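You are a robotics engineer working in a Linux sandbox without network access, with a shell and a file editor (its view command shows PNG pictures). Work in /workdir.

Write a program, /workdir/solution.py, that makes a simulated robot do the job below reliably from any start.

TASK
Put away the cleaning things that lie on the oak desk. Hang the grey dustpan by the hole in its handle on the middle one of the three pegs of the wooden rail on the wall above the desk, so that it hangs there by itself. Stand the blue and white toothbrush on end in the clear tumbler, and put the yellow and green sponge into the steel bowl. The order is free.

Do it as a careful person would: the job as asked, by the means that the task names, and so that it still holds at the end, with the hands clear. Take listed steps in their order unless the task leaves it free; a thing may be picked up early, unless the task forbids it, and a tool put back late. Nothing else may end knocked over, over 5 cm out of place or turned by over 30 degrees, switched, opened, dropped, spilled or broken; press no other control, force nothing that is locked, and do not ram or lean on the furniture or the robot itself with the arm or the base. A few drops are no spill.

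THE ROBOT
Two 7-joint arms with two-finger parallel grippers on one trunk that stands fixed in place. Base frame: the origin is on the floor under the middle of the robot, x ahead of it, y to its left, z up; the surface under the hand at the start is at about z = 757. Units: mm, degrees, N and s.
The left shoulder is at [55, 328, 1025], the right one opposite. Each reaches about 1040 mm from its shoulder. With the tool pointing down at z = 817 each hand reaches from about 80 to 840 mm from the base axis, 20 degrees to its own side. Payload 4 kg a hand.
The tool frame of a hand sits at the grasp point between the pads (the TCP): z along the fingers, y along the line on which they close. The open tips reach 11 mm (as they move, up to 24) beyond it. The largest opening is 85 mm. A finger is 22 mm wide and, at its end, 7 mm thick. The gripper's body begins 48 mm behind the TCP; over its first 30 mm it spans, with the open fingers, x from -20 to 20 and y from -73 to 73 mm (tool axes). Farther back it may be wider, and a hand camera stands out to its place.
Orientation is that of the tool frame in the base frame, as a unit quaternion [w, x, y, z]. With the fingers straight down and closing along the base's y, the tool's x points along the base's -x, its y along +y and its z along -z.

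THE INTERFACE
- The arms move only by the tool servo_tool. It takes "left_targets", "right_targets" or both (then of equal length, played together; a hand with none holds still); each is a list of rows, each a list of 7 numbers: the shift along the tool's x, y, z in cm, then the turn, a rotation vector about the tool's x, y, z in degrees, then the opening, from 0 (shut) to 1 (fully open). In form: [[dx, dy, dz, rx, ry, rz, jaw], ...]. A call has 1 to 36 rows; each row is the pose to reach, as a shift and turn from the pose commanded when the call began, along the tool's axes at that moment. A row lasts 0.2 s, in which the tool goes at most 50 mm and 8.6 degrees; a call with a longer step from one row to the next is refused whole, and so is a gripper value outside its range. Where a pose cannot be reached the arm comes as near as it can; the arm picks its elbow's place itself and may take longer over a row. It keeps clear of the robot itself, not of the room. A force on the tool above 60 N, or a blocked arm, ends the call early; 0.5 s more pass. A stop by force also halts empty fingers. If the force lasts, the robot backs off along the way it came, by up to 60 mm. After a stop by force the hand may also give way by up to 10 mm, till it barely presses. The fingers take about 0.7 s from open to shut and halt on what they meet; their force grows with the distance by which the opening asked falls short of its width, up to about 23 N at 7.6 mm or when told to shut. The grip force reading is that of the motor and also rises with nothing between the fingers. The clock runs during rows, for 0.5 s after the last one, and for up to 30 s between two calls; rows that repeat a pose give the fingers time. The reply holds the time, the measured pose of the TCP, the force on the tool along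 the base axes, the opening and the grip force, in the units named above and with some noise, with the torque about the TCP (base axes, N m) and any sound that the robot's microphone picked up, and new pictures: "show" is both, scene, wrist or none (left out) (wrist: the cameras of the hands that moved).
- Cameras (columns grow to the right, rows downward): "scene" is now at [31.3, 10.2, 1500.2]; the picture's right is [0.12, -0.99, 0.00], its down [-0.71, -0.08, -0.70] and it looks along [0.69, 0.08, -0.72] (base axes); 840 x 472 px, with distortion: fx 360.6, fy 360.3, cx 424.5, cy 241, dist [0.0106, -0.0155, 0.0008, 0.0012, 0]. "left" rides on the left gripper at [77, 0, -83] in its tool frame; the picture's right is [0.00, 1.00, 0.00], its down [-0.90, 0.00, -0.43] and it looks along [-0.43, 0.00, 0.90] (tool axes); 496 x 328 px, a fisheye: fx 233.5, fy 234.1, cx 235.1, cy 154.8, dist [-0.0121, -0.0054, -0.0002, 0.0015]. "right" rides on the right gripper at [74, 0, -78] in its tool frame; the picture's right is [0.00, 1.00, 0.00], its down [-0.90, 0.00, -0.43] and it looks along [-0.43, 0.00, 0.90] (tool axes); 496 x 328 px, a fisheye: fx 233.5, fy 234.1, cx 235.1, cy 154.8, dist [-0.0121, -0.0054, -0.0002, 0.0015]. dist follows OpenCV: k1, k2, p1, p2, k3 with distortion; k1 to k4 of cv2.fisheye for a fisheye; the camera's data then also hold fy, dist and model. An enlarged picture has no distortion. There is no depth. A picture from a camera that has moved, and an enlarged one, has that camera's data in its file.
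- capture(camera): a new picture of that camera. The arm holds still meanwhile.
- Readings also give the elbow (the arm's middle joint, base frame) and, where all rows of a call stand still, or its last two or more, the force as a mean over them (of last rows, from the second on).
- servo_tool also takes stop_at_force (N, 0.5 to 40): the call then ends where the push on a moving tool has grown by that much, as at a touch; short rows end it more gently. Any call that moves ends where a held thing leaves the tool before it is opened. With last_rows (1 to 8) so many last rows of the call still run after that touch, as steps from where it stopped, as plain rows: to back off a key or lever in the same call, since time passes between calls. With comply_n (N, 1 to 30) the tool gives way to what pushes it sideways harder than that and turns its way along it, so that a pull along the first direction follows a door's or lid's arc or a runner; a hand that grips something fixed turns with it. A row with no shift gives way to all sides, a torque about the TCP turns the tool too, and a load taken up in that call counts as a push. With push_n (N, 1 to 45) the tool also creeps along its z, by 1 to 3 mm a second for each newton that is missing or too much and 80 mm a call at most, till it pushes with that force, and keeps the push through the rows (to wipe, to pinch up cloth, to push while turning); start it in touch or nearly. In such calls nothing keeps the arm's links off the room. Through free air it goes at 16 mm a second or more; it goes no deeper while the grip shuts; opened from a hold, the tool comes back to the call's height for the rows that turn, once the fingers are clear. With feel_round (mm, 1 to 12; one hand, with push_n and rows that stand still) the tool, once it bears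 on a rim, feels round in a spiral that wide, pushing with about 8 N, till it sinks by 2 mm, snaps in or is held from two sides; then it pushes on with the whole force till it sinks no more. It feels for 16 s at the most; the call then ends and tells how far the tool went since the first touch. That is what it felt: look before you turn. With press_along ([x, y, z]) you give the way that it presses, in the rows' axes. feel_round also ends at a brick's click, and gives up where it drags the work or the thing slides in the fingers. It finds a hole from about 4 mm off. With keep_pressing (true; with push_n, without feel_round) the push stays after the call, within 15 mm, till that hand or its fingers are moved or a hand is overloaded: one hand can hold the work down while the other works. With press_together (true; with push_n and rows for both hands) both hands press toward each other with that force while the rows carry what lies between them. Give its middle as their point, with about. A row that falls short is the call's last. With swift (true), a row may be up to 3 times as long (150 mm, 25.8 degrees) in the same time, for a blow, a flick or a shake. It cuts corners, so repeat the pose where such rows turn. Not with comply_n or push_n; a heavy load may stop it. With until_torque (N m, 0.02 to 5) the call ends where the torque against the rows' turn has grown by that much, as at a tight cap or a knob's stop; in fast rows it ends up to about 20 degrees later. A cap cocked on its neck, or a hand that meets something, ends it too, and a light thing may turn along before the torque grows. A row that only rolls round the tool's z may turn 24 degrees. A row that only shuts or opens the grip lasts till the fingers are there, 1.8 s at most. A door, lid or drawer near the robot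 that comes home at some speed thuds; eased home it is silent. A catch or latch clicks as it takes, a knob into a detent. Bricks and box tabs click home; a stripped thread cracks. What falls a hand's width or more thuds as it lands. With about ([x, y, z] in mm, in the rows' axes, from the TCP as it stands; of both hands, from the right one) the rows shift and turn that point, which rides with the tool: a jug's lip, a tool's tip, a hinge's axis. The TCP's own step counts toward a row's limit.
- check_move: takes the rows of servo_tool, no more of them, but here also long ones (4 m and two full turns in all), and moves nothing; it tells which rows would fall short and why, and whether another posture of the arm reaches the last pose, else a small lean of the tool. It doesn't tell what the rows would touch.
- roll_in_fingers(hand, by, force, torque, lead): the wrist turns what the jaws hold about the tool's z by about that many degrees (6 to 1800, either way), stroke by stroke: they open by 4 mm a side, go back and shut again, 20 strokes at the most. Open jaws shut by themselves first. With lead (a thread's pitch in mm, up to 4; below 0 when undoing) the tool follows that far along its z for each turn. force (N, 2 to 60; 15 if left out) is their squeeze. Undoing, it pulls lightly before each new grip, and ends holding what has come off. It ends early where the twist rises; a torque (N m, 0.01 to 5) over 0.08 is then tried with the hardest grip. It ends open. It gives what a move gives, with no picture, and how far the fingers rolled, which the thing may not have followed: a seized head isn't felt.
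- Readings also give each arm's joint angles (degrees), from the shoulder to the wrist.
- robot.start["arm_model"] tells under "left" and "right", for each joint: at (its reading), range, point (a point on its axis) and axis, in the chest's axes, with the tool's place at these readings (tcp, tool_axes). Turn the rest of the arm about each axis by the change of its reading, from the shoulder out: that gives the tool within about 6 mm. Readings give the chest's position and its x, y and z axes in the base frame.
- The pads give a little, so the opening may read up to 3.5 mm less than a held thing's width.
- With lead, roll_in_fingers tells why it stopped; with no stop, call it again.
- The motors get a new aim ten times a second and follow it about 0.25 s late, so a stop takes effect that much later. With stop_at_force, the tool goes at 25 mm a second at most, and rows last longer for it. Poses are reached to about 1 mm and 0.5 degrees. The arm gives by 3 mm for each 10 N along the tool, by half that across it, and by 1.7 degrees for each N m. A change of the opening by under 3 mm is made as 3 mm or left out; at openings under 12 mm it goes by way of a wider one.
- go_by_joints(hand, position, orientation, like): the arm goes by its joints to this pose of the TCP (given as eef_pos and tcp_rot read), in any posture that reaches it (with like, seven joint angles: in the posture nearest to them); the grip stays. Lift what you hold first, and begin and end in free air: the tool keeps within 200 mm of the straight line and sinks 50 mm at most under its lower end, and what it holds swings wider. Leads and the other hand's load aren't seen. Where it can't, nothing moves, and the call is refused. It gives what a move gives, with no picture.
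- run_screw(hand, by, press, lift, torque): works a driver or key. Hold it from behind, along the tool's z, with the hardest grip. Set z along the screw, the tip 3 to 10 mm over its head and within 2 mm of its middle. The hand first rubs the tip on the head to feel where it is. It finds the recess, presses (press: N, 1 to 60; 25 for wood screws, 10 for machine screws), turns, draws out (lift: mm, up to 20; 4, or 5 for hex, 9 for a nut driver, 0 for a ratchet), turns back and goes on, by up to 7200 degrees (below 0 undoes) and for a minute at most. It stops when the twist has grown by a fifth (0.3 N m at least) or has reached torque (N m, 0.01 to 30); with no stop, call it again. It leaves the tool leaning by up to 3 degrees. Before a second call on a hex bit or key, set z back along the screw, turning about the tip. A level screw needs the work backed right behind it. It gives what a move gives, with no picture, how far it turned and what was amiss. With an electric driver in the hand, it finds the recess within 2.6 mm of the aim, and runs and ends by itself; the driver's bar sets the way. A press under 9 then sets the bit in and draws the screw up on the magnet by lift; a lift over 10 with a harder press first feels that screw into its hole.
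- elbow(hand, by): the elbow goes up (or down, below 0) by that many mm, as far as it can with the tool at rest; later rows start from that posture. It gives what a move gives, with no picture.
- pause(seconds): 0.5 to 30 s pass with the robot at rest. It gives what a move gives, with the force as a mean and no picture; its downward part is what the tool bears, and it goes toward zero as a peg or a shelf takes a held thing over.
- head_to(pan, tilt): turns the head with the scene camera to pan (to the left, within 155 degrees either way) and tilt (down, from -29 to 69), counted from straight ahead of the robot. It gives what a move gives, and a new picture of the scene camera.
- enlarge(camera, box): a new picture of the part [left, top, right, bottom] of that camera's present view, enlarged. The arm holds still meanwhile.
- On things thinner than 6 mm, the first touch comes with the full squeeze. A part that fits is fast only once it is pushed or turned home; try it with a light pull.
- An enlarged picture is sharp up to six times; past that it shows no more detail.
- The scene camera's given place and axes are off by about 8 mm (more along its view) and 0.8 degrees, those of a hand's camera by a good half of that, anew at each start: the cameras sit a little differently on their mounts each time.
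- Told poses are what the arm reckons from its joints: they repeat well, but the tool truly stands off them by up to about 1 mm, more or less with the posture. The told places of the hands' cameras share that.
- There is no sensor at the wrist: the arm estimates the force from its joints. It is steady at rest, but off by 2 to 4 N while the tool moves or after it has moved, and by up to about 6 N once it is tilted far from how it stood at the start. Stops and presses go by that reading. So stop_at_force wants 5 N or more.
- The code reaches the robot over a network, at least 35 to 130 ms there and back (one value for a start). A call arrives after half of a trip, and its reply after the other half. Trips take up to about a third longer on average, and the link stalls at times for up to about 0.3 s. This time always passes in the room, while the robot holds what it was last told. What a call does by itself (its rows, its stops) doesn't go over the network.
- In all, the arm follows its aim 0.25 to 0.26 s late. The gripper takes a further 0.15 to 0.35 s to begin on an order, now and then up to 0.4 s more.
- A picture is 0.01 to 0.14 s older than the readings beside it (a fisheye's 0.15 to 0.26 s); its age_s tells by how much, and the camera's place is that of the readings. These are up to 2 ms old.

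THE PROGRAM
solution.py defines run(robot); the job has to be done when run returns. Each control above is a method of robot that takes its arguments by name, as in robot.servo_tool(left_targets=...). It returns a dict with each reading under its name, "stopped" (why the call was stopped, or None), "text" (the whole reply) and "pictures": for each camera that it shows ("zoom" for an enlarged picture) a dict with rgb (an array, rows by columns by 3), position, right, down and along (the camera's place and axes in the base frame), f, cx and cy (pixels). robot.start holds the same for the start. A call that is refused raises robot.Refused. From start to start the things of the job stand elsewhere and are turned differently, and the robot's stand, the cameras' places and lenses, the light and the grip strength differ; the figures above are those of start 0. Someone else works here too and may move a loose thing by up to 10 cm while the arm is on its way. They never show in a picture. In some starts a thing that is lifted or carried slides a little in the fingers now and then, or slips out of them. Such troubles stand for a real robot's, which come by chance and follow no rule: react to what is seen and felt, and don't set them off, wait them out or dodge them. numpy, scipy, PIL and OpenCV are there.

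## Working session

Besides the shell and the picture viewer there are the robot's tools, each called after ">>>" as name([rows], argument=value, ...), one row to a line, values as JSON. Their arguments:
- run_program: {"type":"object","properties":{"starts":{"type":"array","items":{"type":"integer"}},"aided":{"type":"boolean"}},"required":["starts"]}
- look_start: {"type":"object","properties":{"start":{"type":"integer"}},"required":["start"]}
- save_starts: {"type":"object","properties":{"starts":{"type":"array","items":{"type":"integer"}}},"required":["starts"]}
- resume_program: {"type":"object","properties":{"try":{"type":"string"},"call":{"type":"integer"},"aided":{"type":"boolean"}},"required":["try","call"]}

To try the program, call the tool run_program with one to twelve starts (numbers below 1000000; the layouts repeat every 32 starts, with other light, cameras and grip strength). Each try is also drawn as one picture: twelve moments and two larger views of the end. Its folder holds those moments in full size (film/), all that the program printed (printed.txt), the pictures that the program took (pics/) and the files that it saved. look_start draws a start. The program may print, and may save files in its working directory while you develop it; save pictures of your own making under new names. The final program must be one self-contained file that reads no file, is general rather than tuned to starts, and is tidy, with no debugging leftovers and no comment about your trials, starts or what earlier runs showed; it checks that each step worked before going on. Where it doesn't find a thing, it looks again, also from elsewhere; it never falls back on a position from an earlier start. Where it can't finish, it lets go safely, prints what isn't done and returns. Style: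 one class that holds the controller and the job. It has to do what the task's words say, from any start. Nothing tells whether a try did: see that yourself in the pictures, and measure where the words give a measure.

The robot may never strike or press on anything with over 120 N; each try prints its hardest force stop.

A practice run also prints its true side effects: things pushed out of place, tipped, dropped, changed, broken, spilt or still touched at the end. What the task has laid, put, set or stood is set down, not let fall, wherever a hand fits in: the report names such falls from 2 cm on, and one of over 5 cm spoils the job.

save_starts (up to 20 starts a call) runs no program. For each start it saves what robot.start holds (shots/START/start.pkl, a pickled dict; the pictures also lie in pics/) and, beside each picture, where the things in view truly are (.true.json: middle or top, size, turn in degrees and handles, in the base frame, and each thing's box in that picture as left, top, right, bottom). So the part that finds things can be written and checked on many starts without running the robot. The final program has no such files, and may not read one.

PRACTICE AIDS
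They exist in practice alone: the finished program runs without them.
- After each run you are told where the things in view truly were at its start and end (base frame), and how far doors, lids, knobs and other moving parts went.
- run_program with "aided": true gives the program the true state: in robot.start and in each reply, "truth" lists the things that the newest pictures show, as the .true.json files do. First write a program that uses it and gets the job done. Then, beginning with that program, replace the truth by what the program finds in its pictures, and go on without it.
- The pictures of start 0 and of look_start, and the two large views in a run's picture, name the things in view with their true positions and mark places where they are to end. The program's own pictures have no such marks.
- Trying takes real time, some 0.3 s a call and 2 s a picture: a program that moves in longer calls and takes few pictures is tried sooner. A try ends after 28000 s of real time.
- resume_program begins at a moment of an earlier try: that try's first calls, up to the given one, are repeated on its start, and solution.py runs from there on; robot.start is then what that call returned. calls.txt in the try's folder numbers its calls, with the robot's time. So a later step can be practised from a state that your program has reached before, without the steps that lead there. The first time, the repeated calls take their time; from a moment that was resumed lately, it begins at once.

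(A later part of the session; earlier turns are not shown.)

```bash
cd /workdir && cat src/10_head.py src/12_pictures.py src/13_wall.py
```

```text
"""Put the sponge into the bowl, stand the toothbrush in the tumbler and hang up the dustpan.

Lengths are mm and angles degrees, in the base frame. A pose is (position, rotation matrix).
"""
from collections import namedtuple
from itertools import product

import cv2
import numpy as np
from scipy import ndimage
from scipy.spatial import KDTree
from scipy.spatial.transform import Rotation

X, Y, Z = np.eye(3)
DESK = 757.0
DESK_MIDDLE, DESK_REACH = np.array([590.0, 60.0]), np.array([390.0, 640.0])

# The arms: shoulders, lengths of upper arm, forearm and hand, and the sense of each joint.
SHOULDER = {"left": np.array([60.0, 329.0, 1025.0]), "right": np.array([60.0, -329.0, 1025.0])}
UPPER_ARM, FOREARM, HAND = 420.8, 314.4, 309.5
SENSE = {"left": np.array([-1, 1, 1, 1, 1, 1, 1]), "right": np.array([1, 1, -1, 1, -1, 1, -1])}
REST = {"left": np.array([400.0, 470.0, 1130.0]), "right": np.array([400.0, -310.0, 1130.0])}
OTHER = {"left": "right", "right": "left"}
FULL_OPENING = 85.0
HAND_CAMERA = np.array([75.0, 0.0, -80.0])
HOVER = 60.0  # how far over its grasp a hand stops to look
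ROUNDS = 16

# The things. The dustpan is measured from its hole, the toothbrush from the end of its handle.
SPONGE_SIZES = (90.0, 60.0, 32.0), (90.0, 32.0, 60.0)  # lying flat, or on its edge
BOWL_RADIUS, BOWL_HEIGHT = 119.0, 100.0
TUMBLER_RADIUS, TUMBLER_HEIGHT, TUMBLER_FLOOR = 38.5, 92.0, 10.0
BRUSH_BLUE, BRUSH_HEAD, BRUSH_LENGTH = (22.0, 92.0), 158.0, 190.0
PAN_TIP, PAN_BACK, PAN_LIP, PAN_HALF = -14.5, 112.0, 328.0, 122.0
HANDLE_HEIGHT, HANDLE_WIDTH = 49.0, 21.5
RAIL_LENGTH, RAIL_HEIGHT = 330.0, 46.0
HANDLE_END = ((-6, 10.8), (3.3, 10.5), (6.6, 9.7), (9.6, 6.8), (13.6, 1.6), (13.6, 0))  # past the hole, half width
PEG_LENGTH, PEG_WIDTH, PEG_RISE = 68.0, 3.6, 7.0

# What a hand has to keep clear of: (middle ahead, half length, half width, height, rounding).
PRISMS = {"bowl": [(0, 0, 0, BOWL_HEIGHT, BOWL_RADIUS)],
          "tumbler": [(0, 0, 0, TUMBLER_HEIGHT, TUMBLER_RADIUS + 1)],
          "toothbrush": [(BRUSH_LENGTH / 2, BRUSH_LENGTH / 2, 0, 17, 7)],
          "standing toothbrush": [(45, 45, 0, 180, 25)],
          "dustpan": [((PAN_BACK + PAN_LIP) / 2, (PAN_LIP - PAN_BACK) / 2, PAN_HALF, 64, 0),
                      (PAN_BACK / 2, PAN_BACK / 2, 0, 62, HANDLE_WIDTH / 2 + 2)]}

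# A thing on the desk; a picture with its camera; a picture laid out on a level plane.
Thing = namedtuple("Thing", "xy heading size", defaults=(0.0, None))
View = namedtuple("View", "tint eye axes focus centre angles radii")
Chart = namedtuple("Chart", "light red blue corner scale eye level")


def unit(vector):
    return np.asarray(vector, float) / np.linalg.norm(vector)


def turn(axis, degrees):
    return Rotation.from_rotvec(unit(axis) * np.radians(degrees)).as_matrix()


def towards(heading, dip=0.0):
    heading, dip = np.radians([heading, dip])
    return np.array([np.cos(heading) * np.cos(dip), np.sin(heading) * np.cos(dip), -np.sin(dip)])


def heading_of(vector):
    return np.degrees(np.arctan2(vector[1], vector[0]))


def wrap(degrees, period=360.0):
    return (degrees + period / 2) % period - period / 2


def aim(fingers, camera_side):
    """The tool's rotation with its z along `fingers` and its x toward `camera_side`."""
    z = unit(fingers)
    x = unit(camera_side - np.dot(camera_side, z) * z)
    return np.column_stack([x, np.cross(z, x), z])


def above_desk(xy, height):
    return np.array([xy[0], xy[1], DESK + height])


def hands_near(thing):
    """Both hands, the one on the thing's side first."""
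    return sorted(SHOULDER, key=lambda hand: abs(SHOULDER[hand][1] - thing.xy[1]))


def looking_down(position):
    return [(position, aim(-Z, towards(heading))) for heading in range(0, 360, 30)]


def raised(pose, by):
    return pose[0] + by * Z, pose[1]


def moved(pose, along):
    """The pose shifted along its own axes."""
    return pose[0] + pose[1] @ along, pose[1]


def bend(pose, other):
    """The turn from one pose to another, as a rotation vector in the first one's axes."""
    return Rotation.from_matrix(pose[1].T @ other[1]).as_rotvec(degrees=True)


def steps(poses, step, spin):
    """Poses along a way through the given ones, at most `step` and `spin` apart, and closer at both ends."""
    turns = [bend(a, b) for a, b in zip(poses, poses[1:])]
    lengths = [max(np.linalg.norm(b[0] - a[0]) / step, np.linalg.norm(t) / spin, 1e-6)
               for a, b, t in zip(poses, poses[1:], turns)]
    pace = np.ones(int(np.ceil(sum(lengths))) + 2)
    pace[[0, -1]] = 0.5
    path = []
    for mark in np.interp(np.cumsum(pace) / pace.sum(), np.cumsum([0, *lengths]) / sum(lengths), range(len(poses))):
        i = min(int(mark), len(turns) - 1)
        path.append((poses[i][0] + (mark - i) * (poses[i + 1][0] - poses[i][0]),
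                     poses[i][1] @ Rotation.from_rotvec((mark - i) * turns[i], degrees=True).as_matrix()))
    return path


def tip_reach(opening):
    """How far the finger tips stand beyond the TCP at this opening."""
    return 24.0 - 13.0 * (max(opening - 10.0, 0.0) / 75.0) ** 2


def block(xs, ys, zs):
    return np.array(list(product(xs, ys, zs)), float)


def hoop(radius, height):
    return np.array([radius * towards(heading) + height * Z for heading in range(0, 360, 10)])


def rod(start, end, width, height):
    return np.array([(x, *(towards(h)[:2] * width / 2 + (0, height))) for x in (start, end) for h in range(0, 360, 45)])


def placed(points, thing):
    """Points given in a thing's own axes, in the base frame."""
    return points @ turn(Z, thing.heading).T + above_desk(thing.xy, 0)


PAN_BODY = np.vstack([block((PAN_BACK, PAN_BACK + 48), (-PAN_HALF, PAN_HALF), (0, 50)),
                      block((PAN_LIP,), (-PAN_HALF, PAN_HALF), (0, 4))])
PAN_HANDLE = np.vstack([rod(-5, PAN_BACK - 35, HANDLE_WIDTH, HANDLE_HEIGHT), rod(PAN_TIP, 0, 4, HANDLE_HEIGHT)])

PEG_AXES = aim(towards(0, PEG_RISE), Z)  # z runs along a peg toward the wall
PAN_POSTURE = {"flips": [True], "swivels": [-30]}  # leaves the right wrist room to roll the dustpan up

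# Where a thing is taken, and the points that it then takes up in the tool's axes.
BRUSH_GRIPS, PAN_GRIP = (115.0, 135.0), 76.0
BRUSH_DEPTH = 20.0  # how far beyond the TCP the toothbrush lies between the finger tips
NO_LOAD = np.empty((0, 3))
SPONGE_LOAD = block((-50, 0, 50), (-30, 30), (24,))
BRUSH_LOAD = block(np.linspace(-max(BRUSH_GRIPS), BRUSH_LENGTH - min(BRUSH_GRIPS), 10), (0,), (BRUSH_DEPTH,))
PAN_LOAD = (PAN_GRIP, 0, HANDLE_HEIGHT) - np.vstack([
    block((PAN_BACK, PAN_LIP), np.linspace(-PAN_HALF, PAN_HALF, 15), (2,)),
    block(np.linspace(PAN_BACK, PAN_LIP, 13), (-PAN_HALF, PAN_HALF), (2,)),
    block((PAN_BACK, PAN_BACK + 48), np.linspace(-PAN_HALF, PAN_HALF, 9), (55,)),
    block(np.linspace(PAN_TIP, PAN_BACK, 7), (-10, 10), (HANDLE_HEIGHT - 7,))])

# ---------------------------------------------------------------------- pictures

def make_view(picture, oak=None, shift=0.0):
    """A picture as log brightness, redness and blueness, counted from the desk's if `oak` is given."""
    logs = np.log(cv2.GaussianBlur(np.asarray(picture["rgb"], np.float32), (0, 0), 0.8) + 4)
    tint = np.dstack([logs.mean(axis=2), logs[..., 0] - logs[..., 1], logs[..., 2] - logs[..., 1]])
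    if oak is not None:
        tint[..., 1:] -= oak
        desk = np.abs(tint[..., 1:]).max(axis=2) < 0.04
        tint[..., 0] -= np.median(tint[desk, 0] if desk.mean() > 0.02 else tint[..., 0])
    k = picture.get("dist", np.zeros(5))
    if picture.get("model") == "fisheye":
        angles = np.linspace(0, 1.07, 400)
        radii = angles * np.polyval([k[3], k[2], k[1], k[0], 1], angles ** 2)
    else:
        angles = np.linspace(0, 0.98, 400)
        radii = np.tan(angles) * np.polyval([k[4], k[1], k[0], 1], np.tan(angles) ** 2)
    return View(tint, np.array(picture["position"]) + shift, np.array([picture[n] for n in ("right", "down", "along")]),
                np.array([picture["f"], picture.get("fy", picture["f"])]), np.array([picture["cx"], picture["cy"]]),
                angles, radii)


def project(view, points):
    """The pixels at which the points show; far out of the picture for those beyond the lens's field."""
    local = (points - view.eye) @ view.axes.T
    off = np.linalg.norm(local[..., :2], axis=-1, keepdims=True) + 1e-9
    radius = np.interp(np.arctan2(off, local[..., 2:]), view.angles, view.radii, right=9.0)
    return view.centre + view.focus * local[..., :2] / off * radius


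def sight(view, pixel):
    """The direction in which a pixel looks."""
    flat = (pixel - view.centre) / view.focus
    radius = np.linalg.norm(flat) + 1e-9
    angle = np.interp(radius, view.radii, view.angles)
    return np.r_[flat / radius * np.sin(angle), np.cos(angle)] @ view.axes


def sample(view, points):
    """Brightness, redness and blueness at a grid of points; NaN where the picture doesn't show them."""
    pixels = project(view, points).astype(np.float32)
    return np.moveaxis(cv2.remap(view.tint, pixels, None, cv2.INTER_LINEAR, borderValue=(np.nan,) * 3), -1, 0)


def make_chart(view, middle, reach, scale, height):
    corner, level = middle - reach, DESK + height
    xs, ys = np.meshgrid(*(np.arange(low, high, scale) for low, high in zip(corner, middle + reach)))
    return Chart(*sample(view, np.dstack([xs, ys, np.full_like(xs, level)])), corner, scale, view.eye, level)


def oak_tint(picture):
    """The redness and blueness that the bare desk has for this camera."""
    chart = make_chart(make_view(picture), DESK_MIDDLE, 0.75 * DESK_REACH, 10, 0)
    lit = chart.light > np.log(30)
    return np.array([np.median(chart.red[lit]), np.median(chart.blue[lit])])


def chart_middle(chart):
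    return chart.corner + chart.scale * (np.array(chart.light.shape[::-1]) // 2)


def chart_pixels(chart, points):
    """Where points at any height show in a chart."""
    stretch = (chart.eye[2] - chart.level) / np.maximum(chart.eye[2] - points[:, 2:], 10)
    return (chart.eye[:2] + (points[:, :2] - chart.eye[:2]) * stretch - chart.corner) / chart.scale


def outline(chart, solids, thing, line=0.0):
    """The outline of convex solids in a chart: filled, or as a line so many mm wide."""
    mask = np.zeros(chart.light.shape, np.float32)
    for solid in solids:
        hull = cv2.convexHull(np.round(chart_pixels(chart, placed(solid, thing)) * 16).astype(np.int32))
        if line:
            cv2.polylines(mask, [hull], True, 1, max(1, round(line / chart.scale)), shift=4)
        else:
            cv2.fillConvexPoly(mask, hull, 1, shift=4)
    return mask


def fringe(mask, pixels):
    size = 2 * round(pixels) + 1
    return cv2.dilate(mask, cv2.getStructuringElement(cv2.MORPH_ELLIPSE, (size, size))) - mask


def evidence(*tests, unknown=False):
    """From -1 to 1: how well each cell passes all the tests (passed above 0); 0 where that can't be told."""
    return np.where(unknown, 0, np.nan_to_num(np.clip(np.minimum.reduce(tests), -1, 1))).astype(np.float32)


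def greyness(chart):
    return evidence((chart.blue - 0.07) / 0.04, (chart.red + 0.17) / 0.05, (0.36 - chart.blue) / 0.05,
                    unknown=chart.light < -0.7)


def sponginess(chart):
    return evidence((-chart.red - chart.blue - 0.3) / 0.1, (0.05 - chart.blue) / 0.05, unknown=chart.light < -1.6)


def blueness(chart):
    return evidence((chart.blue + 0.5 * chart.red - 0.24) / 0.05, unknown=chart.light < -1.5)


def dark_lines(chart, width):
    """How much darker each cell is than what lies on both sides of it."""
    size = 2 * round(width / chart.scale) + 1
    light = np.nan_to_num(chart.light, nan=-9)
    closed = cv2.morphologyEx(light, cv2.MORPH_CLOSE, cv2.getStructuringElement(cv2.MORPH_ELLIPSE, (size, size)))
    return closed - chart.light


def best_fit(fits):
    return max(fits, key=lambda fit: fit[0])


def match(chart, parts, headings, margin, tries=3):
    """A few fits of a thing to a chart: (quality up to 1, thing). Its parts are (evidence, solids, line width)."""
    rows, columns = chart.light.shape
    best, best_heading = np.full((rows, columns), -np.inf), np.zeros((rows, columns))
    for heading in headings:
        total = 0
        for signs, solids, line in parts:
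            mask = outline(chart, solids, Thing(chart_middle(chart), heading), line)
            around = fringe(mask, margin / chart.scale)
            kernel = mask / mask.sum() - 0.6 * around / around.sum()
            left, top, width, height = cv2.boundingRect(np.uint8(kernel != 0))
            reach = np.abs([[left - columns // 2, top - rows // 2],
                            [left + width - 1 - columns // 2, top + height - 1 - rows // 2]]).max(axis=0)
            kernel = cv2.getRectSubPix(kernel, (2 * reach + 1).tolist(), (columns // 2, rows // 2))
            total = total + cv2.filter2D(signs, -1, kernel, borderType=cv2.BORDER_CONSTANT)
        best_heading[total > best] = heading
        best = np.maximum(best, total)
    peaks = np.argwhere(best == ndimage.maximum_filter(best, round(60 / chart.scale)))
    fits = []
    for row, column in sorted(peaks, key=lambda peak: -best[tuple(peak)])[:tries]:
        first = Thing(chart.corner + chart.scale * np.array([column, row]), best_heading[row, column])
        thing = settle(chart, parts, first, len(headings) > 1)
        shares = [agreement(chart, part, thing, margin) for part in parts]
        fits.append((min(shares[0], np.mean(shares)), thing))
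    return fits


def settle(chart, parts, thing, turning):
    """Shift and turn a thing by ever smaller steps till its outline takes in the most evidence."""
    def score(trial):
        return sum(weight * np.vdot(signs, outline(chart, solids, trial, line))
                   for weight, (signs, solids, line) in zip(weights, parts))

    weights = [max(outline(chart, solids, thing, line).sum(), 1) ** -0.5 for _, solids, line in parts]
    span = np.vstack([solid for _, solids, _ in parts for solid in solids])[:, 0]
    moves = [((1, 0), 0), ((0, 1), 0)] + [((0, 0), 1), ((0, -span.mean() / 100), 1)] * turning
    high = score(thing)
    for step in chart.scale * np.array([4, 2, 1, 0.5]):
        for _ in range(12):
            trials = [Thing(thing.xy + size * turn(Z, thing.heading)[:2, :2] @ shift,
                            thing.heading + np.degrees(size / 100) * spin)
                      for shift, spin in moves for size in (-step, step)]
            scores = [score(trial) for trial in trials]
            if max(scores) <= high:
                break
            high, thing = max(scores), trials[np.argmax(scores)]
    return thing._replace(heading=wrap(thing.heading))


def agreement(chart, part, thing, margin, seen=0.5):
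    """The share of a part's outline that looks right, less the share of its surroundings that looks the same."""
    signs, solids, line = part
    mask = outline(chart, solids, thing, line)
    near = mask + fringe(mask, 1)
    around = fringe(near, margin / chart.scale)
    known, right = signs != 0, signs > 0
    whole = outline(chart, solids, thing._replace(xy=chart_middle(chart)), line).sum()
    return (mask[right].sum() / max(mask[known].sum(), seen * whole)
            - around[right].sum() / max(around[known].sum(), 1))


def find_sponge(view, middle, reach, scale):
    chart = make_chart(view, middle, reach, scale, 30)
    signs = sponginess(chart)
    fits = []
    for size, bias in zip(SPONGE_SIZES, (0, -0.04)):
        solids = [block(*[(-side / 2, side / 2) for side in size[:2]], (0, size[2]))]
        quality, thing = best_fit(match(chart, [(signs, solids, 0)], range(0, 180, 15), 10))
        inside = outline(chart, solids, thing) > 0.5
        yellow = np.mean((chart.blue[inside] < -0.35) & (chart.red[inside] > -0.15))
        white = np.mean(greyness(chart)[fringe(np.float32(inside), 25 / scale) + inside > 0] > 0)
        fits.append((quality + bias + min(yellow, 0.05) - 0.3 * white, thing._replace(size=size)))
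    return best_fit(fits)


def find_toothbrush(view, middle, reach, scale):
    chart = make_chart(view, middle, reach, scale, 7)
    white = evidence((chart.blue - 0.05) / 0.04, (0.3 - chart.blue) / 0.05, (chart.light + 0.3) / 0.1,
                     unknown=chart.light < -1.0)
    whites = [rod(0, BRUSH_BLUE[0], 10, 5), rod(BRUSH_BLUE[1], BRUSH_HEAD, 8, 6), rod(BRUSH_HEAD, BRUSH_LENGTH, 13, 9)]
    parts = [(blueness(chart), [rod(*BRUSH_BLUE, 11, 5)], 0), (white, whites, 0)]
    return best_fit(match(chart, parts, range(0, 360, 6), 8))


def find_dustpan(view, middle, reach, scale):
    chart = make_chart(view, middle, reach, scale, 45)
    signs = np.where(chart.light > 0.35, -1, greyness(chart))
    quality, pan = best_fit(match(chart, [(signs, [PAN_BODY], 0), (signs, [PAN_HANDLE], 0)], range(0, 360, 6), 12))
    end = above_desk(pan.xy, HANDLE_HEIGHT), aim(-Z, -towards(pan.heading))
    if np.linalg.norm(view.eye - end[0]) < 250:
        sharpness, hole = find_hole(view, end, np.zeros(3))
        if sharpness > 0.25:
            pan = pan._replace(xy=moved(end, hole)[0][:2])
    return quality, pan


def find_tumbler(view, middle, reach, scale):
    chart = make_chart(view, middle, reach, scale, TUMBLER_HEIGHT)
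    signs = evidence((dark_lines(chart, 4.5) - 0.06) / 0.05, unknown=chart.light < -1.3)
    return best_fit(match(chart, [(signs, [hoop(TUMBLER_RADIUS, TUMBLER_HEIGHT)], 1.0)], [0], 7, tries=5))


def find_bowl(view, middle, reach, scale):
    chart = make_chart(view, middle, reach, scale, BOWL_HEIGHT)
    hidden = (chart.light < -1.3) | (sponginess(chart) > 0)
    shine = evidence((dark_lines(chart._replace(light=-chart.light), 7) - 0.08) / 0.06, unknown=hidden)
    fits = []
    for quality, bowl in match(chart, [(shine, [hoop(BOWL_RADIUS - 3, BOWL_HEIGHT)], 2.0)], [0], 8):
        within = outline(chart, [hoop(BOWL_RADIUS - 15, BOWL_HEIGHT)], bowl) > 0
        wall = np.where(hidden | within, 0, greyness(chart)), [hoop(BOWL_RADIUS, BOWL_HEIGHT)], 0
        fits.append(((quality + agreement(chart, wall, bowl, 10, seen=0.1)) / 2, bowl))
    return best_fit(fits)


def area_within(view, signs_of, vessel, radius, height):
    """How many square mm of some colour show within the outline of an upright vessel."""
    chart = make_chart(view, vessel.xy, np.full(2, radius + height), 1.0, height / 2)
    inside = outline(chart, [np.vstack([hoop(radius, 0), hoop(radius, height)])], vessel)
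    return inside[signs_of(chart) > 0].sum()


def mount_error(view, pose, opening):
    """How far a hand camera sits off its told place, in the tool's axes, from the edges of the open pads."""
    half, tip = opening / 2, tip_reach(opening)
    edges = ([((x, half, tip), (0, -0.7, 0.7)) for x in np.linspace(-9, 9, 8)]
             + [((-11, half, tip - back), (-0.9, -0.5, 0)) for back in np.linspace(3, 22, 8)]
             + [((11, half + out, tip), (0.7, 0, 0.7)) for out in np.linspace(1, 6, 6)])
    points, outward = np.moveaxis(np.vstack([edges, np.multiply(edges, (1, -1, 1))]), 1, 0)
    error = np.zeros(3)
    for step, reach in ((1.0, 12), (0.25, 5)):
        trials = error + step * block(*[range(-reach, reach + 1)] * 3)
        outside, inside = (sample(view, pose[0] + (points + side * outward - trials[:, None]) @ pose[1].T)[0]
                           for side in (1, -1))
        error = trials[np.argmax(np.clip(np.nan_to_num(outside - inside), -0.2, 0.6).mean(axis=1))]
    return error


def pane(middle, across, up, reach, scale):
    """A grid of points round `middle` on the plane that two directions span."""
    us, vs = np.meshgrid(*(np.arange(-half, half, scale) for half in reach))
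    return middle + us[..., None] * across + vs[..., None] * up


def warmth(view, points):
    """About 1 where a view shows the rail's wood, 0 for the desk and -1 for anything grey."""
    _, red, blue = sample(view, points)
    return np.clip((red - blue - 0.02) / 0.22, -1, 1)


def find_rail(view, middle, reach, scale):
    """(quality, middle of the rail's face); its distance follows from its length."""
    points = pane(middle, Y, Z, reach, scale)
    fits = [(0.0, middle)]
    for contour in cv2.findContours(np.uint8(warmth(view, points) > 0), cv2.RETR_EXTERNAL, cv2.CHAIN_APPROX_NONE)[0]:
        (column, row), sides, _ = cv2.minAreaRect(contour)
        length, height = scale * max(sides), scale * min(sides)
        if 0.5 < length / RAIL_LENGTH < 2 and height > 0:
            misfit = abs(height / length * RAIL_LENGTH / RAIL_HEIGHT - 1.1)
            seen = points[0, 0] + scale * (column * Y + row * Z)
            fits.append((cv2.contourArea(contour) / np.prod(sides) - misfit,
                         view.eye + (seen - view.eye) * RAIL_LENGTH / length))
    return best_fit(fits)


def find_peg_tip(view, middle):
    """(quality, direction from the camera) of a peg's tip: a grey disc with wood all round."""
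    scale = 0.2
    points = pane(middle, Y, Z, (16, 16), scale)
    radii = scale * np.hypot(*np.mgrid[-20:21, -20:21])
    disc, ring = radii < PEG_WIDTH / 2, (radii >= PEG_WIDTH / 2) & (radii < PEG_WIDTH)
    scores = cv2.filter2D(np.nan_to_num(warmth(view, points)), -1, ring / ring.sum() - disc / disc.sum()) / 2
    peaks, _ = ndimage.label(scores > scores.max() - 0.1)
    return scores.max(), unit(points[peaks == peaks.flat[scores.argmax()]].mean(axis=0) - view.eye)


def crossing(eyes, lines):
    """The point nearest to all the lines of sight, and how far it is from the farthest."""
    squares = np.array([np.eye(3) - np.outer(line, line) for line in lines])
    point = np.linalg.solve(squares.sum(axis=0), np.einsum("nij,nj->i", squares, eyes))
    return point, np.linalg.norm(np.einsum("nij,nj->ni", squares, point - eyes), axis=1).max()


def find_hole(view, pose, hole):
    """(quality, the dustpan's hole in the axes of a pose), from the outline of the handle's end near `hole`."""
    corners = np.c_[HANDLE_END, np.zeros(len(HANDLE_END))]
    edges = [(point, np.cross(Z, unit(b - a))) for a, b in zip(corners, corners[1:])
             for point in np.linspace(a, b, int(np.linalg.norm(b - a) / 1.5) + 2)[1:-1]]
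    points, outward = np.moveaxis(np.vstack([edges, np.multiply(edges, (1, -1, 1))]), 1, 0)
    for step, reach, side in ((1.0, (18, 7, 7), 1.2), (0.3, (5, 4, 5), 0.5), (0.1, (4, 3, 5), 0.3)):
        trials = hole + step * block(*[range(-n, n + 1) for n in reach]) * (1, 1, 3)
        outside, inside = (warmth(view, pose[0] + (points + way * outward + trials[:, None]) @ pose[1].T)
                           for way in (side, -side))
        scores = np.nan_to_num(outside - inside).mean(axis=1) / 2
        hole = trials[scores > scores.max() - 0.01].mean(axis=0)
        if side > 1:
            quality = scores.max()
    return quality, hole
```

```bash
cd /workdir && cat src/14_searches.py src/15_init.py src/20_motion.py
```

```text
# How to look for a thing: its middle lies `ahead` of its place; chart scale and least quality from afar and near by.
Search = namedtuple("Search", "find ahead far_scale far_quality near_scale near_quality")
SEARCHES = {"sponge": Search(find_sponge, 0, 3.0, 0.75, 1.5, 0.6),
            "toothbrush": Search(find_toothbrush, 95, 2.5, 0.35, 1.2, 0.35),
            "dustpan": Search(find_dustpan, 100, 3.0, 0.62, 1.5, 0.4),
            "tumbler": Search(find_tumbler, 0, 1.5, 0.58, 1.0, 0.5),
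            "bowl": Search(find_bowl, 0, 2.0, 0.3, 1.5, 0.28)}


class Tidier:
    """The controller and the job. A step that goes wrong raises RuntimeError and is begun anew."""

    def __init__(self, robot):
        self.robot = robot
        self.state = dict(robot.start)
        self.limits = np.array(robot.start["arm_model"]["left"]["range"], float)
        self.opening = dict.fromkeys(SHOULDER, FULL_OPENING)
        self.load = dict.fromkeys(SHOULDER, NO_LOAD)
        self.taken_from = {}
        pictures = robot.start["pictures"]
        self.oak = {camera: oak_tint(picture) for camera, picture in pictures.items()}
        self.lens = {hand: (make_view(pictures[hand]), self.pose(hand)) for hand in SHOULDER}
        self.mount = {hand: mount_error(*self.lens[hand], self.width(hand)) for hand in SHOULDER}
        self.head = np.array(pictures["scene"]["position"])
        self.head_error = None
        self.things = {}
        self.clutter = None
        self.wall = 900.0
        self.peg_tip = None
        self.hole_level = 0.0
        self.done = set()

    # ------------------------------------------------------------------ moving the arms

    def call(self, control, **arguments):
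        try:
            reply = getattr(self.robot, control)(**arguments)
        except self.robot.Refused as refusal:
            raise RuntimeError(f"{control} was refused: {refusal}") from refusal
        self.state.update(reply)
        return reply

    def pose(self, hand):
        w, x, y, z = self.state[hand + "_tcp_rot"]
        return np.array(self.state[hand + "_eef_pos"], float), Rotation.from_quat([x, y, z, w]).as_matrix()

    def joints(self, hand):
        return np.array(self.state[hand + "_joint angles"], float)

    def width(self, hand):
        return self.state[hand + "_width"]

    def holds(self, hand):
        return self.width(hand) > 5 and self.state[hand + "_grasp_force"] > 2.5

    def set_jaws(self, hand, opening):
        if opening != self.opening[hand]:
            self.opening[hand] = opening
            self.call("servo_tool", **{hand + "_targets": [[0, 0, 0, 0, 0, 0, opening / FULL_OPENING]]})

    def glide(self, hand, *poses, step=25.0, spin=5.0, touch=None):
        """Go straight through the poses. With `touch` (N): True if it met something on the way."""
        path = steps([self.pose(hand), *poses], step, spin)
        guard = {} if touch is None else {"stop_at_force": touch}
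        for first in range(0, len(path), 36):
            here = self.pose(hand)
            rows = [[*((pose[0] - here[0]) @ here[1] / 10), *bend(here, pose), self.opening[hand] / FULL_OPENING]
                    for pose in path[first:first + 36]]
            stopped = self.call("servo_tool", **{hand + "_targets": np.round(rows, 4).tolist()}, **guard)["stopped"]
            if stopped and touch is not None and "force" in stopped:
                return True
            if stopped:
                raise RuntimeError(stopped)
        if np.linalg.norm(self.pose(hand)[0] - poses[-1][0]) > 8:
            raise RuntimeError(f"the {hand} hand fell short of its aim")
        return False

    def swing(self, hand, joints, pose=None):
        """Go by the joints, in pieces short enough that each keeps close to a straight line."""
        start = self.joints(hand)
        track = np.array([self.forward(hand, q)[0][0] for q in np.linspace(start, joints, 11)])
        bulge = np.linalg.norm(track - np.linspace(track[0], track[-1], 11), axis=1).max()
        if bulge < 150 and track[:, 2].min() > min(track[0, 2], track[-1, 2]) - 30:
            position, axes = pose or self.forward(hand, joints)[0]
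            x, y, z, w = Rotation.from_matrix(axes).as_quat().tolist()
            try:
                stopped = self.call("go_by_joints", hand=hand, position=position.tolist(), orientation=[w, x, y, z],
                                    like=joints.tolist())["stopped"]
            except RuntimeError:
                if np.abs(joints - start).max() < 20:
                    raise
            else:
                if stopped:
                    raise RuntimeError(stopped)
                return
        self.swing(hand, (start + joints) / 2)
        self.swing(hand, joints, pose)

    def travel(self, hand, pose, joints):
        """Bring a hand to a pose by the shortest of a few ways that keeps clear of everything."""
        start = self.joints(hand)
        ways = [[start, joints]]
        for lift in (80, 160, 260):
            up_from, up_to = self.lifted(hand, start, lift), self.lifted(hand, joints, lift)
            ways += [[start, up_from, joints], [start, up_to, joints], [start, up_from, up_to, joints]]
        for tuck in (start, joints, (start + joints) / 2):
            ways.append([start, self.lifted(hand, start, 160), np.r_[tuck[0], 5, 0, 100, tuck[4:]],
                         self.lifted(hand, joints, 160), joints])
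        needed = np.minimum(self.clearances(hand, start), self.clearances(hand, joints)).clip(max=38) - 3
        for way in ways:
            legs = [np.linspace(a, b, int(np.abs(b - a).max() / 4) + 2) for a, b in zip(way, way[1:])]
            if all((self.clearances(hand, q) >= needed).all() for leg in legs for q in leg):
                for stop in way[1:-1]:
                    self.swing(hand, stop)
                self.swing(hand, joints, pose)
                return
        raise RuntimeError(f"no clear way for the {hand} hand")

    def reach(self, hands, poses, **posture):
        """Bring the hand that gets there most easily to one of the poses; the other one rests."""
        plans = [(self.plan(hand, [pose], **posture), hand, pose) for hand in hands for pose in poses]
        if not any(plan for plan, _, _ in plans):
            raise RuntimeError("the place is out of reach")
        plan, hand, pose = min((option for option in plans if option[0]), key=lambda option: option[0][0])
        self.rest(OTHER[hand])
        self.travel(hand, pose, plan[1][0])
        return hand

    def rest(self, hand):
        """Take the hand up and to its own side, out of the view and out of the other's way."""
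        position, axes = self.pose(hand)
        if np.linalg.norm(position - REST[hand]) < 10 and axes[2, 2] < -0.99 and self.joints(hand)[1] > -10:
            return
        plans = [self.plan(hand, [pose]) for pose in looking_down(REST[hand])]
        joints = min((p for p in plans if p), key=lambda p: p[0])[1][0]
        self.travel(hand, self.forward(hand, joints)[0], joints)

    # ------------------------------------------------------------------ kinematics and clearance

    @staticmethod
    def forward(hand, joints):
        """The tool's pose, the elbow and the wrist at these joint angles."""
        q = joints * SENSE[hand]
        upper, fore, tool = Rotation.from_euler(
            "ZYZ", [[q[0], q[1], q[2]], [0, q[3], q[4]], [0, q[5], q[6] + 180]], degrees=True).as_matrix()
        elbow = SHOULDER[hand] + UPPER_ARM * upper[:, 2]
        wrist = elbow + FOREARM * (upper @ fore)[:, 2]
        axes = upper @ fore @ tool
        return (wrist + HAND * axes[:, 2], axes), elbow, wrist

    @staticmethod
    def solve(hand, pose, swivel, flipped):
        """Joint angles for a pose, the elbow `swivel` degrees off its highest place; None out of reach."""
        wrist = pose[0] - HAND * pose[1][:, 2] - SHOULDER[hand]
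        span = np.linalg.norm(wrist)
        if not 260 < span < UPPER_ARM + FOREARM - 5:
            return None
        line = wrist / span
        along = (UPPER_ARM ** 2 - FOREARM ** 2 + span ** 2) / (2 * span)
        elbow = along * line + np.sqrt(UPPER_ARM ** 2 - along ** 2) * turn(line, swivel) @ unit(Z - line[2] * line)
        pan, pitch = heading_of(elbow), np.degrees(np.arccos(elbow[2] / UPPER_ARM))
        if np.dot(elbow[:2], wrist[:2]) < 0:
            pan, pitch = wrap(pan + 180), -pitch
        upper = turn(Z, pan) @ turn(Y, pitch)
        fore = upper.T @ (wrist - elbow) / FOREARM
        twist, flex = heading_of(fore), np.degrees(np.arccos(fore[2]))
        rest = (upper @ turn(Z, twist) @ turn(Y, flex)).T @ pose[1] @ turn(Z, 180)
        sign = -1 if flipped else 1
        return SENSE[hand] * np.array([
            pan, pitch, twist, flex, heading_of(sign * rest[:, 2]),
            sign * np.degrees(np.arccos(np.clip(rest[2, 2], -1, 1))), heading_of(sign * rest[2] * [-1, 1, 0])])

    def plan(self, hand, poses, flips=(False, True), swivels=(0, -15, 15, -28, 28)):
        """(cost, joint angles) of the best posture that carries through all the poses, or None."""
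        plans = []
        outward = np.sign(SHOULDER[hand][1])
        for flipped in flips:
            for swivel in swivels:
                track = [self.solve(hand, pose, swivel, flipped) for pose in poses]
                if any(q is None for q in track):
                    return None
                track = np.array(track)
                margin = np.minimum(track - self.limits[:, 0], self.limits[:, 1] - track).min()
                if margin < 6 or np.abs(np.diff(track, axis=0)).max(initial=0) > 120:
                    continue
                arms = [self.forward(hand, q)[1:] for q in track]
                if any(outward * e[1] > max(outward * w[1], abs(SHOULDER[hand][1])) + 50 for e, w in arms):
                    continue
                change = np.abs(track[0] - self.joints(hand))
                plans.append((change.max() + change[5] + 2 * abs(swivel) + 4 * max(0, 20 - margin), track))
        return min(plans, key=lambda p: p[0], default=None)

    def lifted(self, hand, joints, by):
        """The like posture with the tool as much as `by` higher, as far as the arm reaches."""
        pose = self.forward(hand, joints)[0]
        for lift in np.arange(by, 0, -20):
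            options = [self.solve(hand, raised(pose, lift), swivel, joints[5] < 0) for swivel in range(-30, 31, 10)]
            options = [q for q in options if q is not None and (q > self.limits[:, 0] + 3).all()
                       and (q < self.limits[:, 1] - 3).all() and np.abs(q - joints).max() < 70]
            if options:
                return min(options, key=lambda q: np.linalg.norm(q - joints))
        return joints

    @staticmethod
    def hand_points(opening):
        """Points on the outside of the fingers, gripper, hand camera and wrist, in the tool frame."""
        half, tip = opening / 2, tip_reach(opening)
        knuckle = 63 + 10 * opening / FULL_OPENING
        slabs = [(11, half, half + 8, tip), (11, half, half + 10, tip - 18), (11, half, half + 20, tip - 37),
                 (20, half / 2, half + 30, -35), (20, 20, knuckle, -50), (20, 20, knuckle, -78)]
        points = [(x, side * y, z) for width, inner, outer, z in slabs for side in (-1, 1)
                  for x in (-width, 0, width) for y in (inner, (inner + outer) / 2, outer)]
        points += [towards(h) * (42 if z > -140 else 50) + z * Z
                   for z in range(-80, -361, -35) for h in range(0, 360, 30)]
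        points += [(x, y, z) for x in (55, 75, 97) for y in (-18, 18) for z in (-66, -102)]
        points += [(x, y, z) for x in (60, 95) for y in (-48, 0, 48) for z in (-140, -178)]
        return np.array(points, float)

    def gaps(self, points, skip=()):
        """For each known thing, taken as upright prisms, the distance of each point from it."""
        gaps = [self.wall - points[:, 0]]
        for name, thing in self.things.items():
            if name in skip:
                continue
            local = (points[:, :2] - thing.xy) @ turn(Z, thing.heading)[:2, :2]
            prisms = [(0, *np.divide(thing.size, (2, 2, 1)), 0)] if thing.size else PRISMS[name]
            for ahead, half_length, half_width, height, rounding in prisms:
                off = np.abs(local - (ahead, 0)) - (half_length, half_width)
                beside = np.linalg.norm(off.clip(min=0), axis=1) + off.max(axis=1).clip(max=0) - rounding
                over = points[:, 2] - DESK - height
                gaps.append(np.where((beside > 0) & (over > 0), np.hypot(beside, over), np.maximum(beside, over)))
        return np.array(gaps)

    def swept(self, poses, opening, load=NO_LOAD):
        """The points that a hand and its load take up at these poses."""
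        shape = np.vstack([self.hand_points(opening), load])
        return np.vstack([position + shape @ axes.T for position, axes in poses])

    def sight_gap(self, hand, joints, point):
        """How far the arm keeps from the head's line of sight to a point."""
        pose, elbow, wrist = self.forward(hand, joints)
        return min(np.linalg.norm(np.cross(points - point, unit(self.head - point)), axis=1).min() - radius
                   for points, radius in ((self.swept([pose], 12), 0), (np.linspace(elbow, wrist, 9), 55)))

    def clutter_gap(self, points):
        """The least distance of the low ones among the points from what else lies on the desk."""
        return self.clutter.query(points[points[:, 2] < DESK + 38, :2])[0].min(initial=100.0)

    def clearances(self, hand, joints):
        """Room in passing: from each thing, from low clutter, and from tall things and the wall at the desk's end."""
        pose, elbow, wrist = self.forward(hand, joints)
        points = self.swept([pose], self.opening[hand], self.load[hand])
        over_corner = np.maximum(points[:, 1] + 300, points[:, 2] - DESK - 290).min()
        side_wall = min(points[:, 1].min(), elbow[1] - 50, wrist[1] - 50) + 500
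        return np.r_[self.gaps(points).min(axis=1), points[:, 2].min() - DESK - 60, over_corner, side_wall]
```

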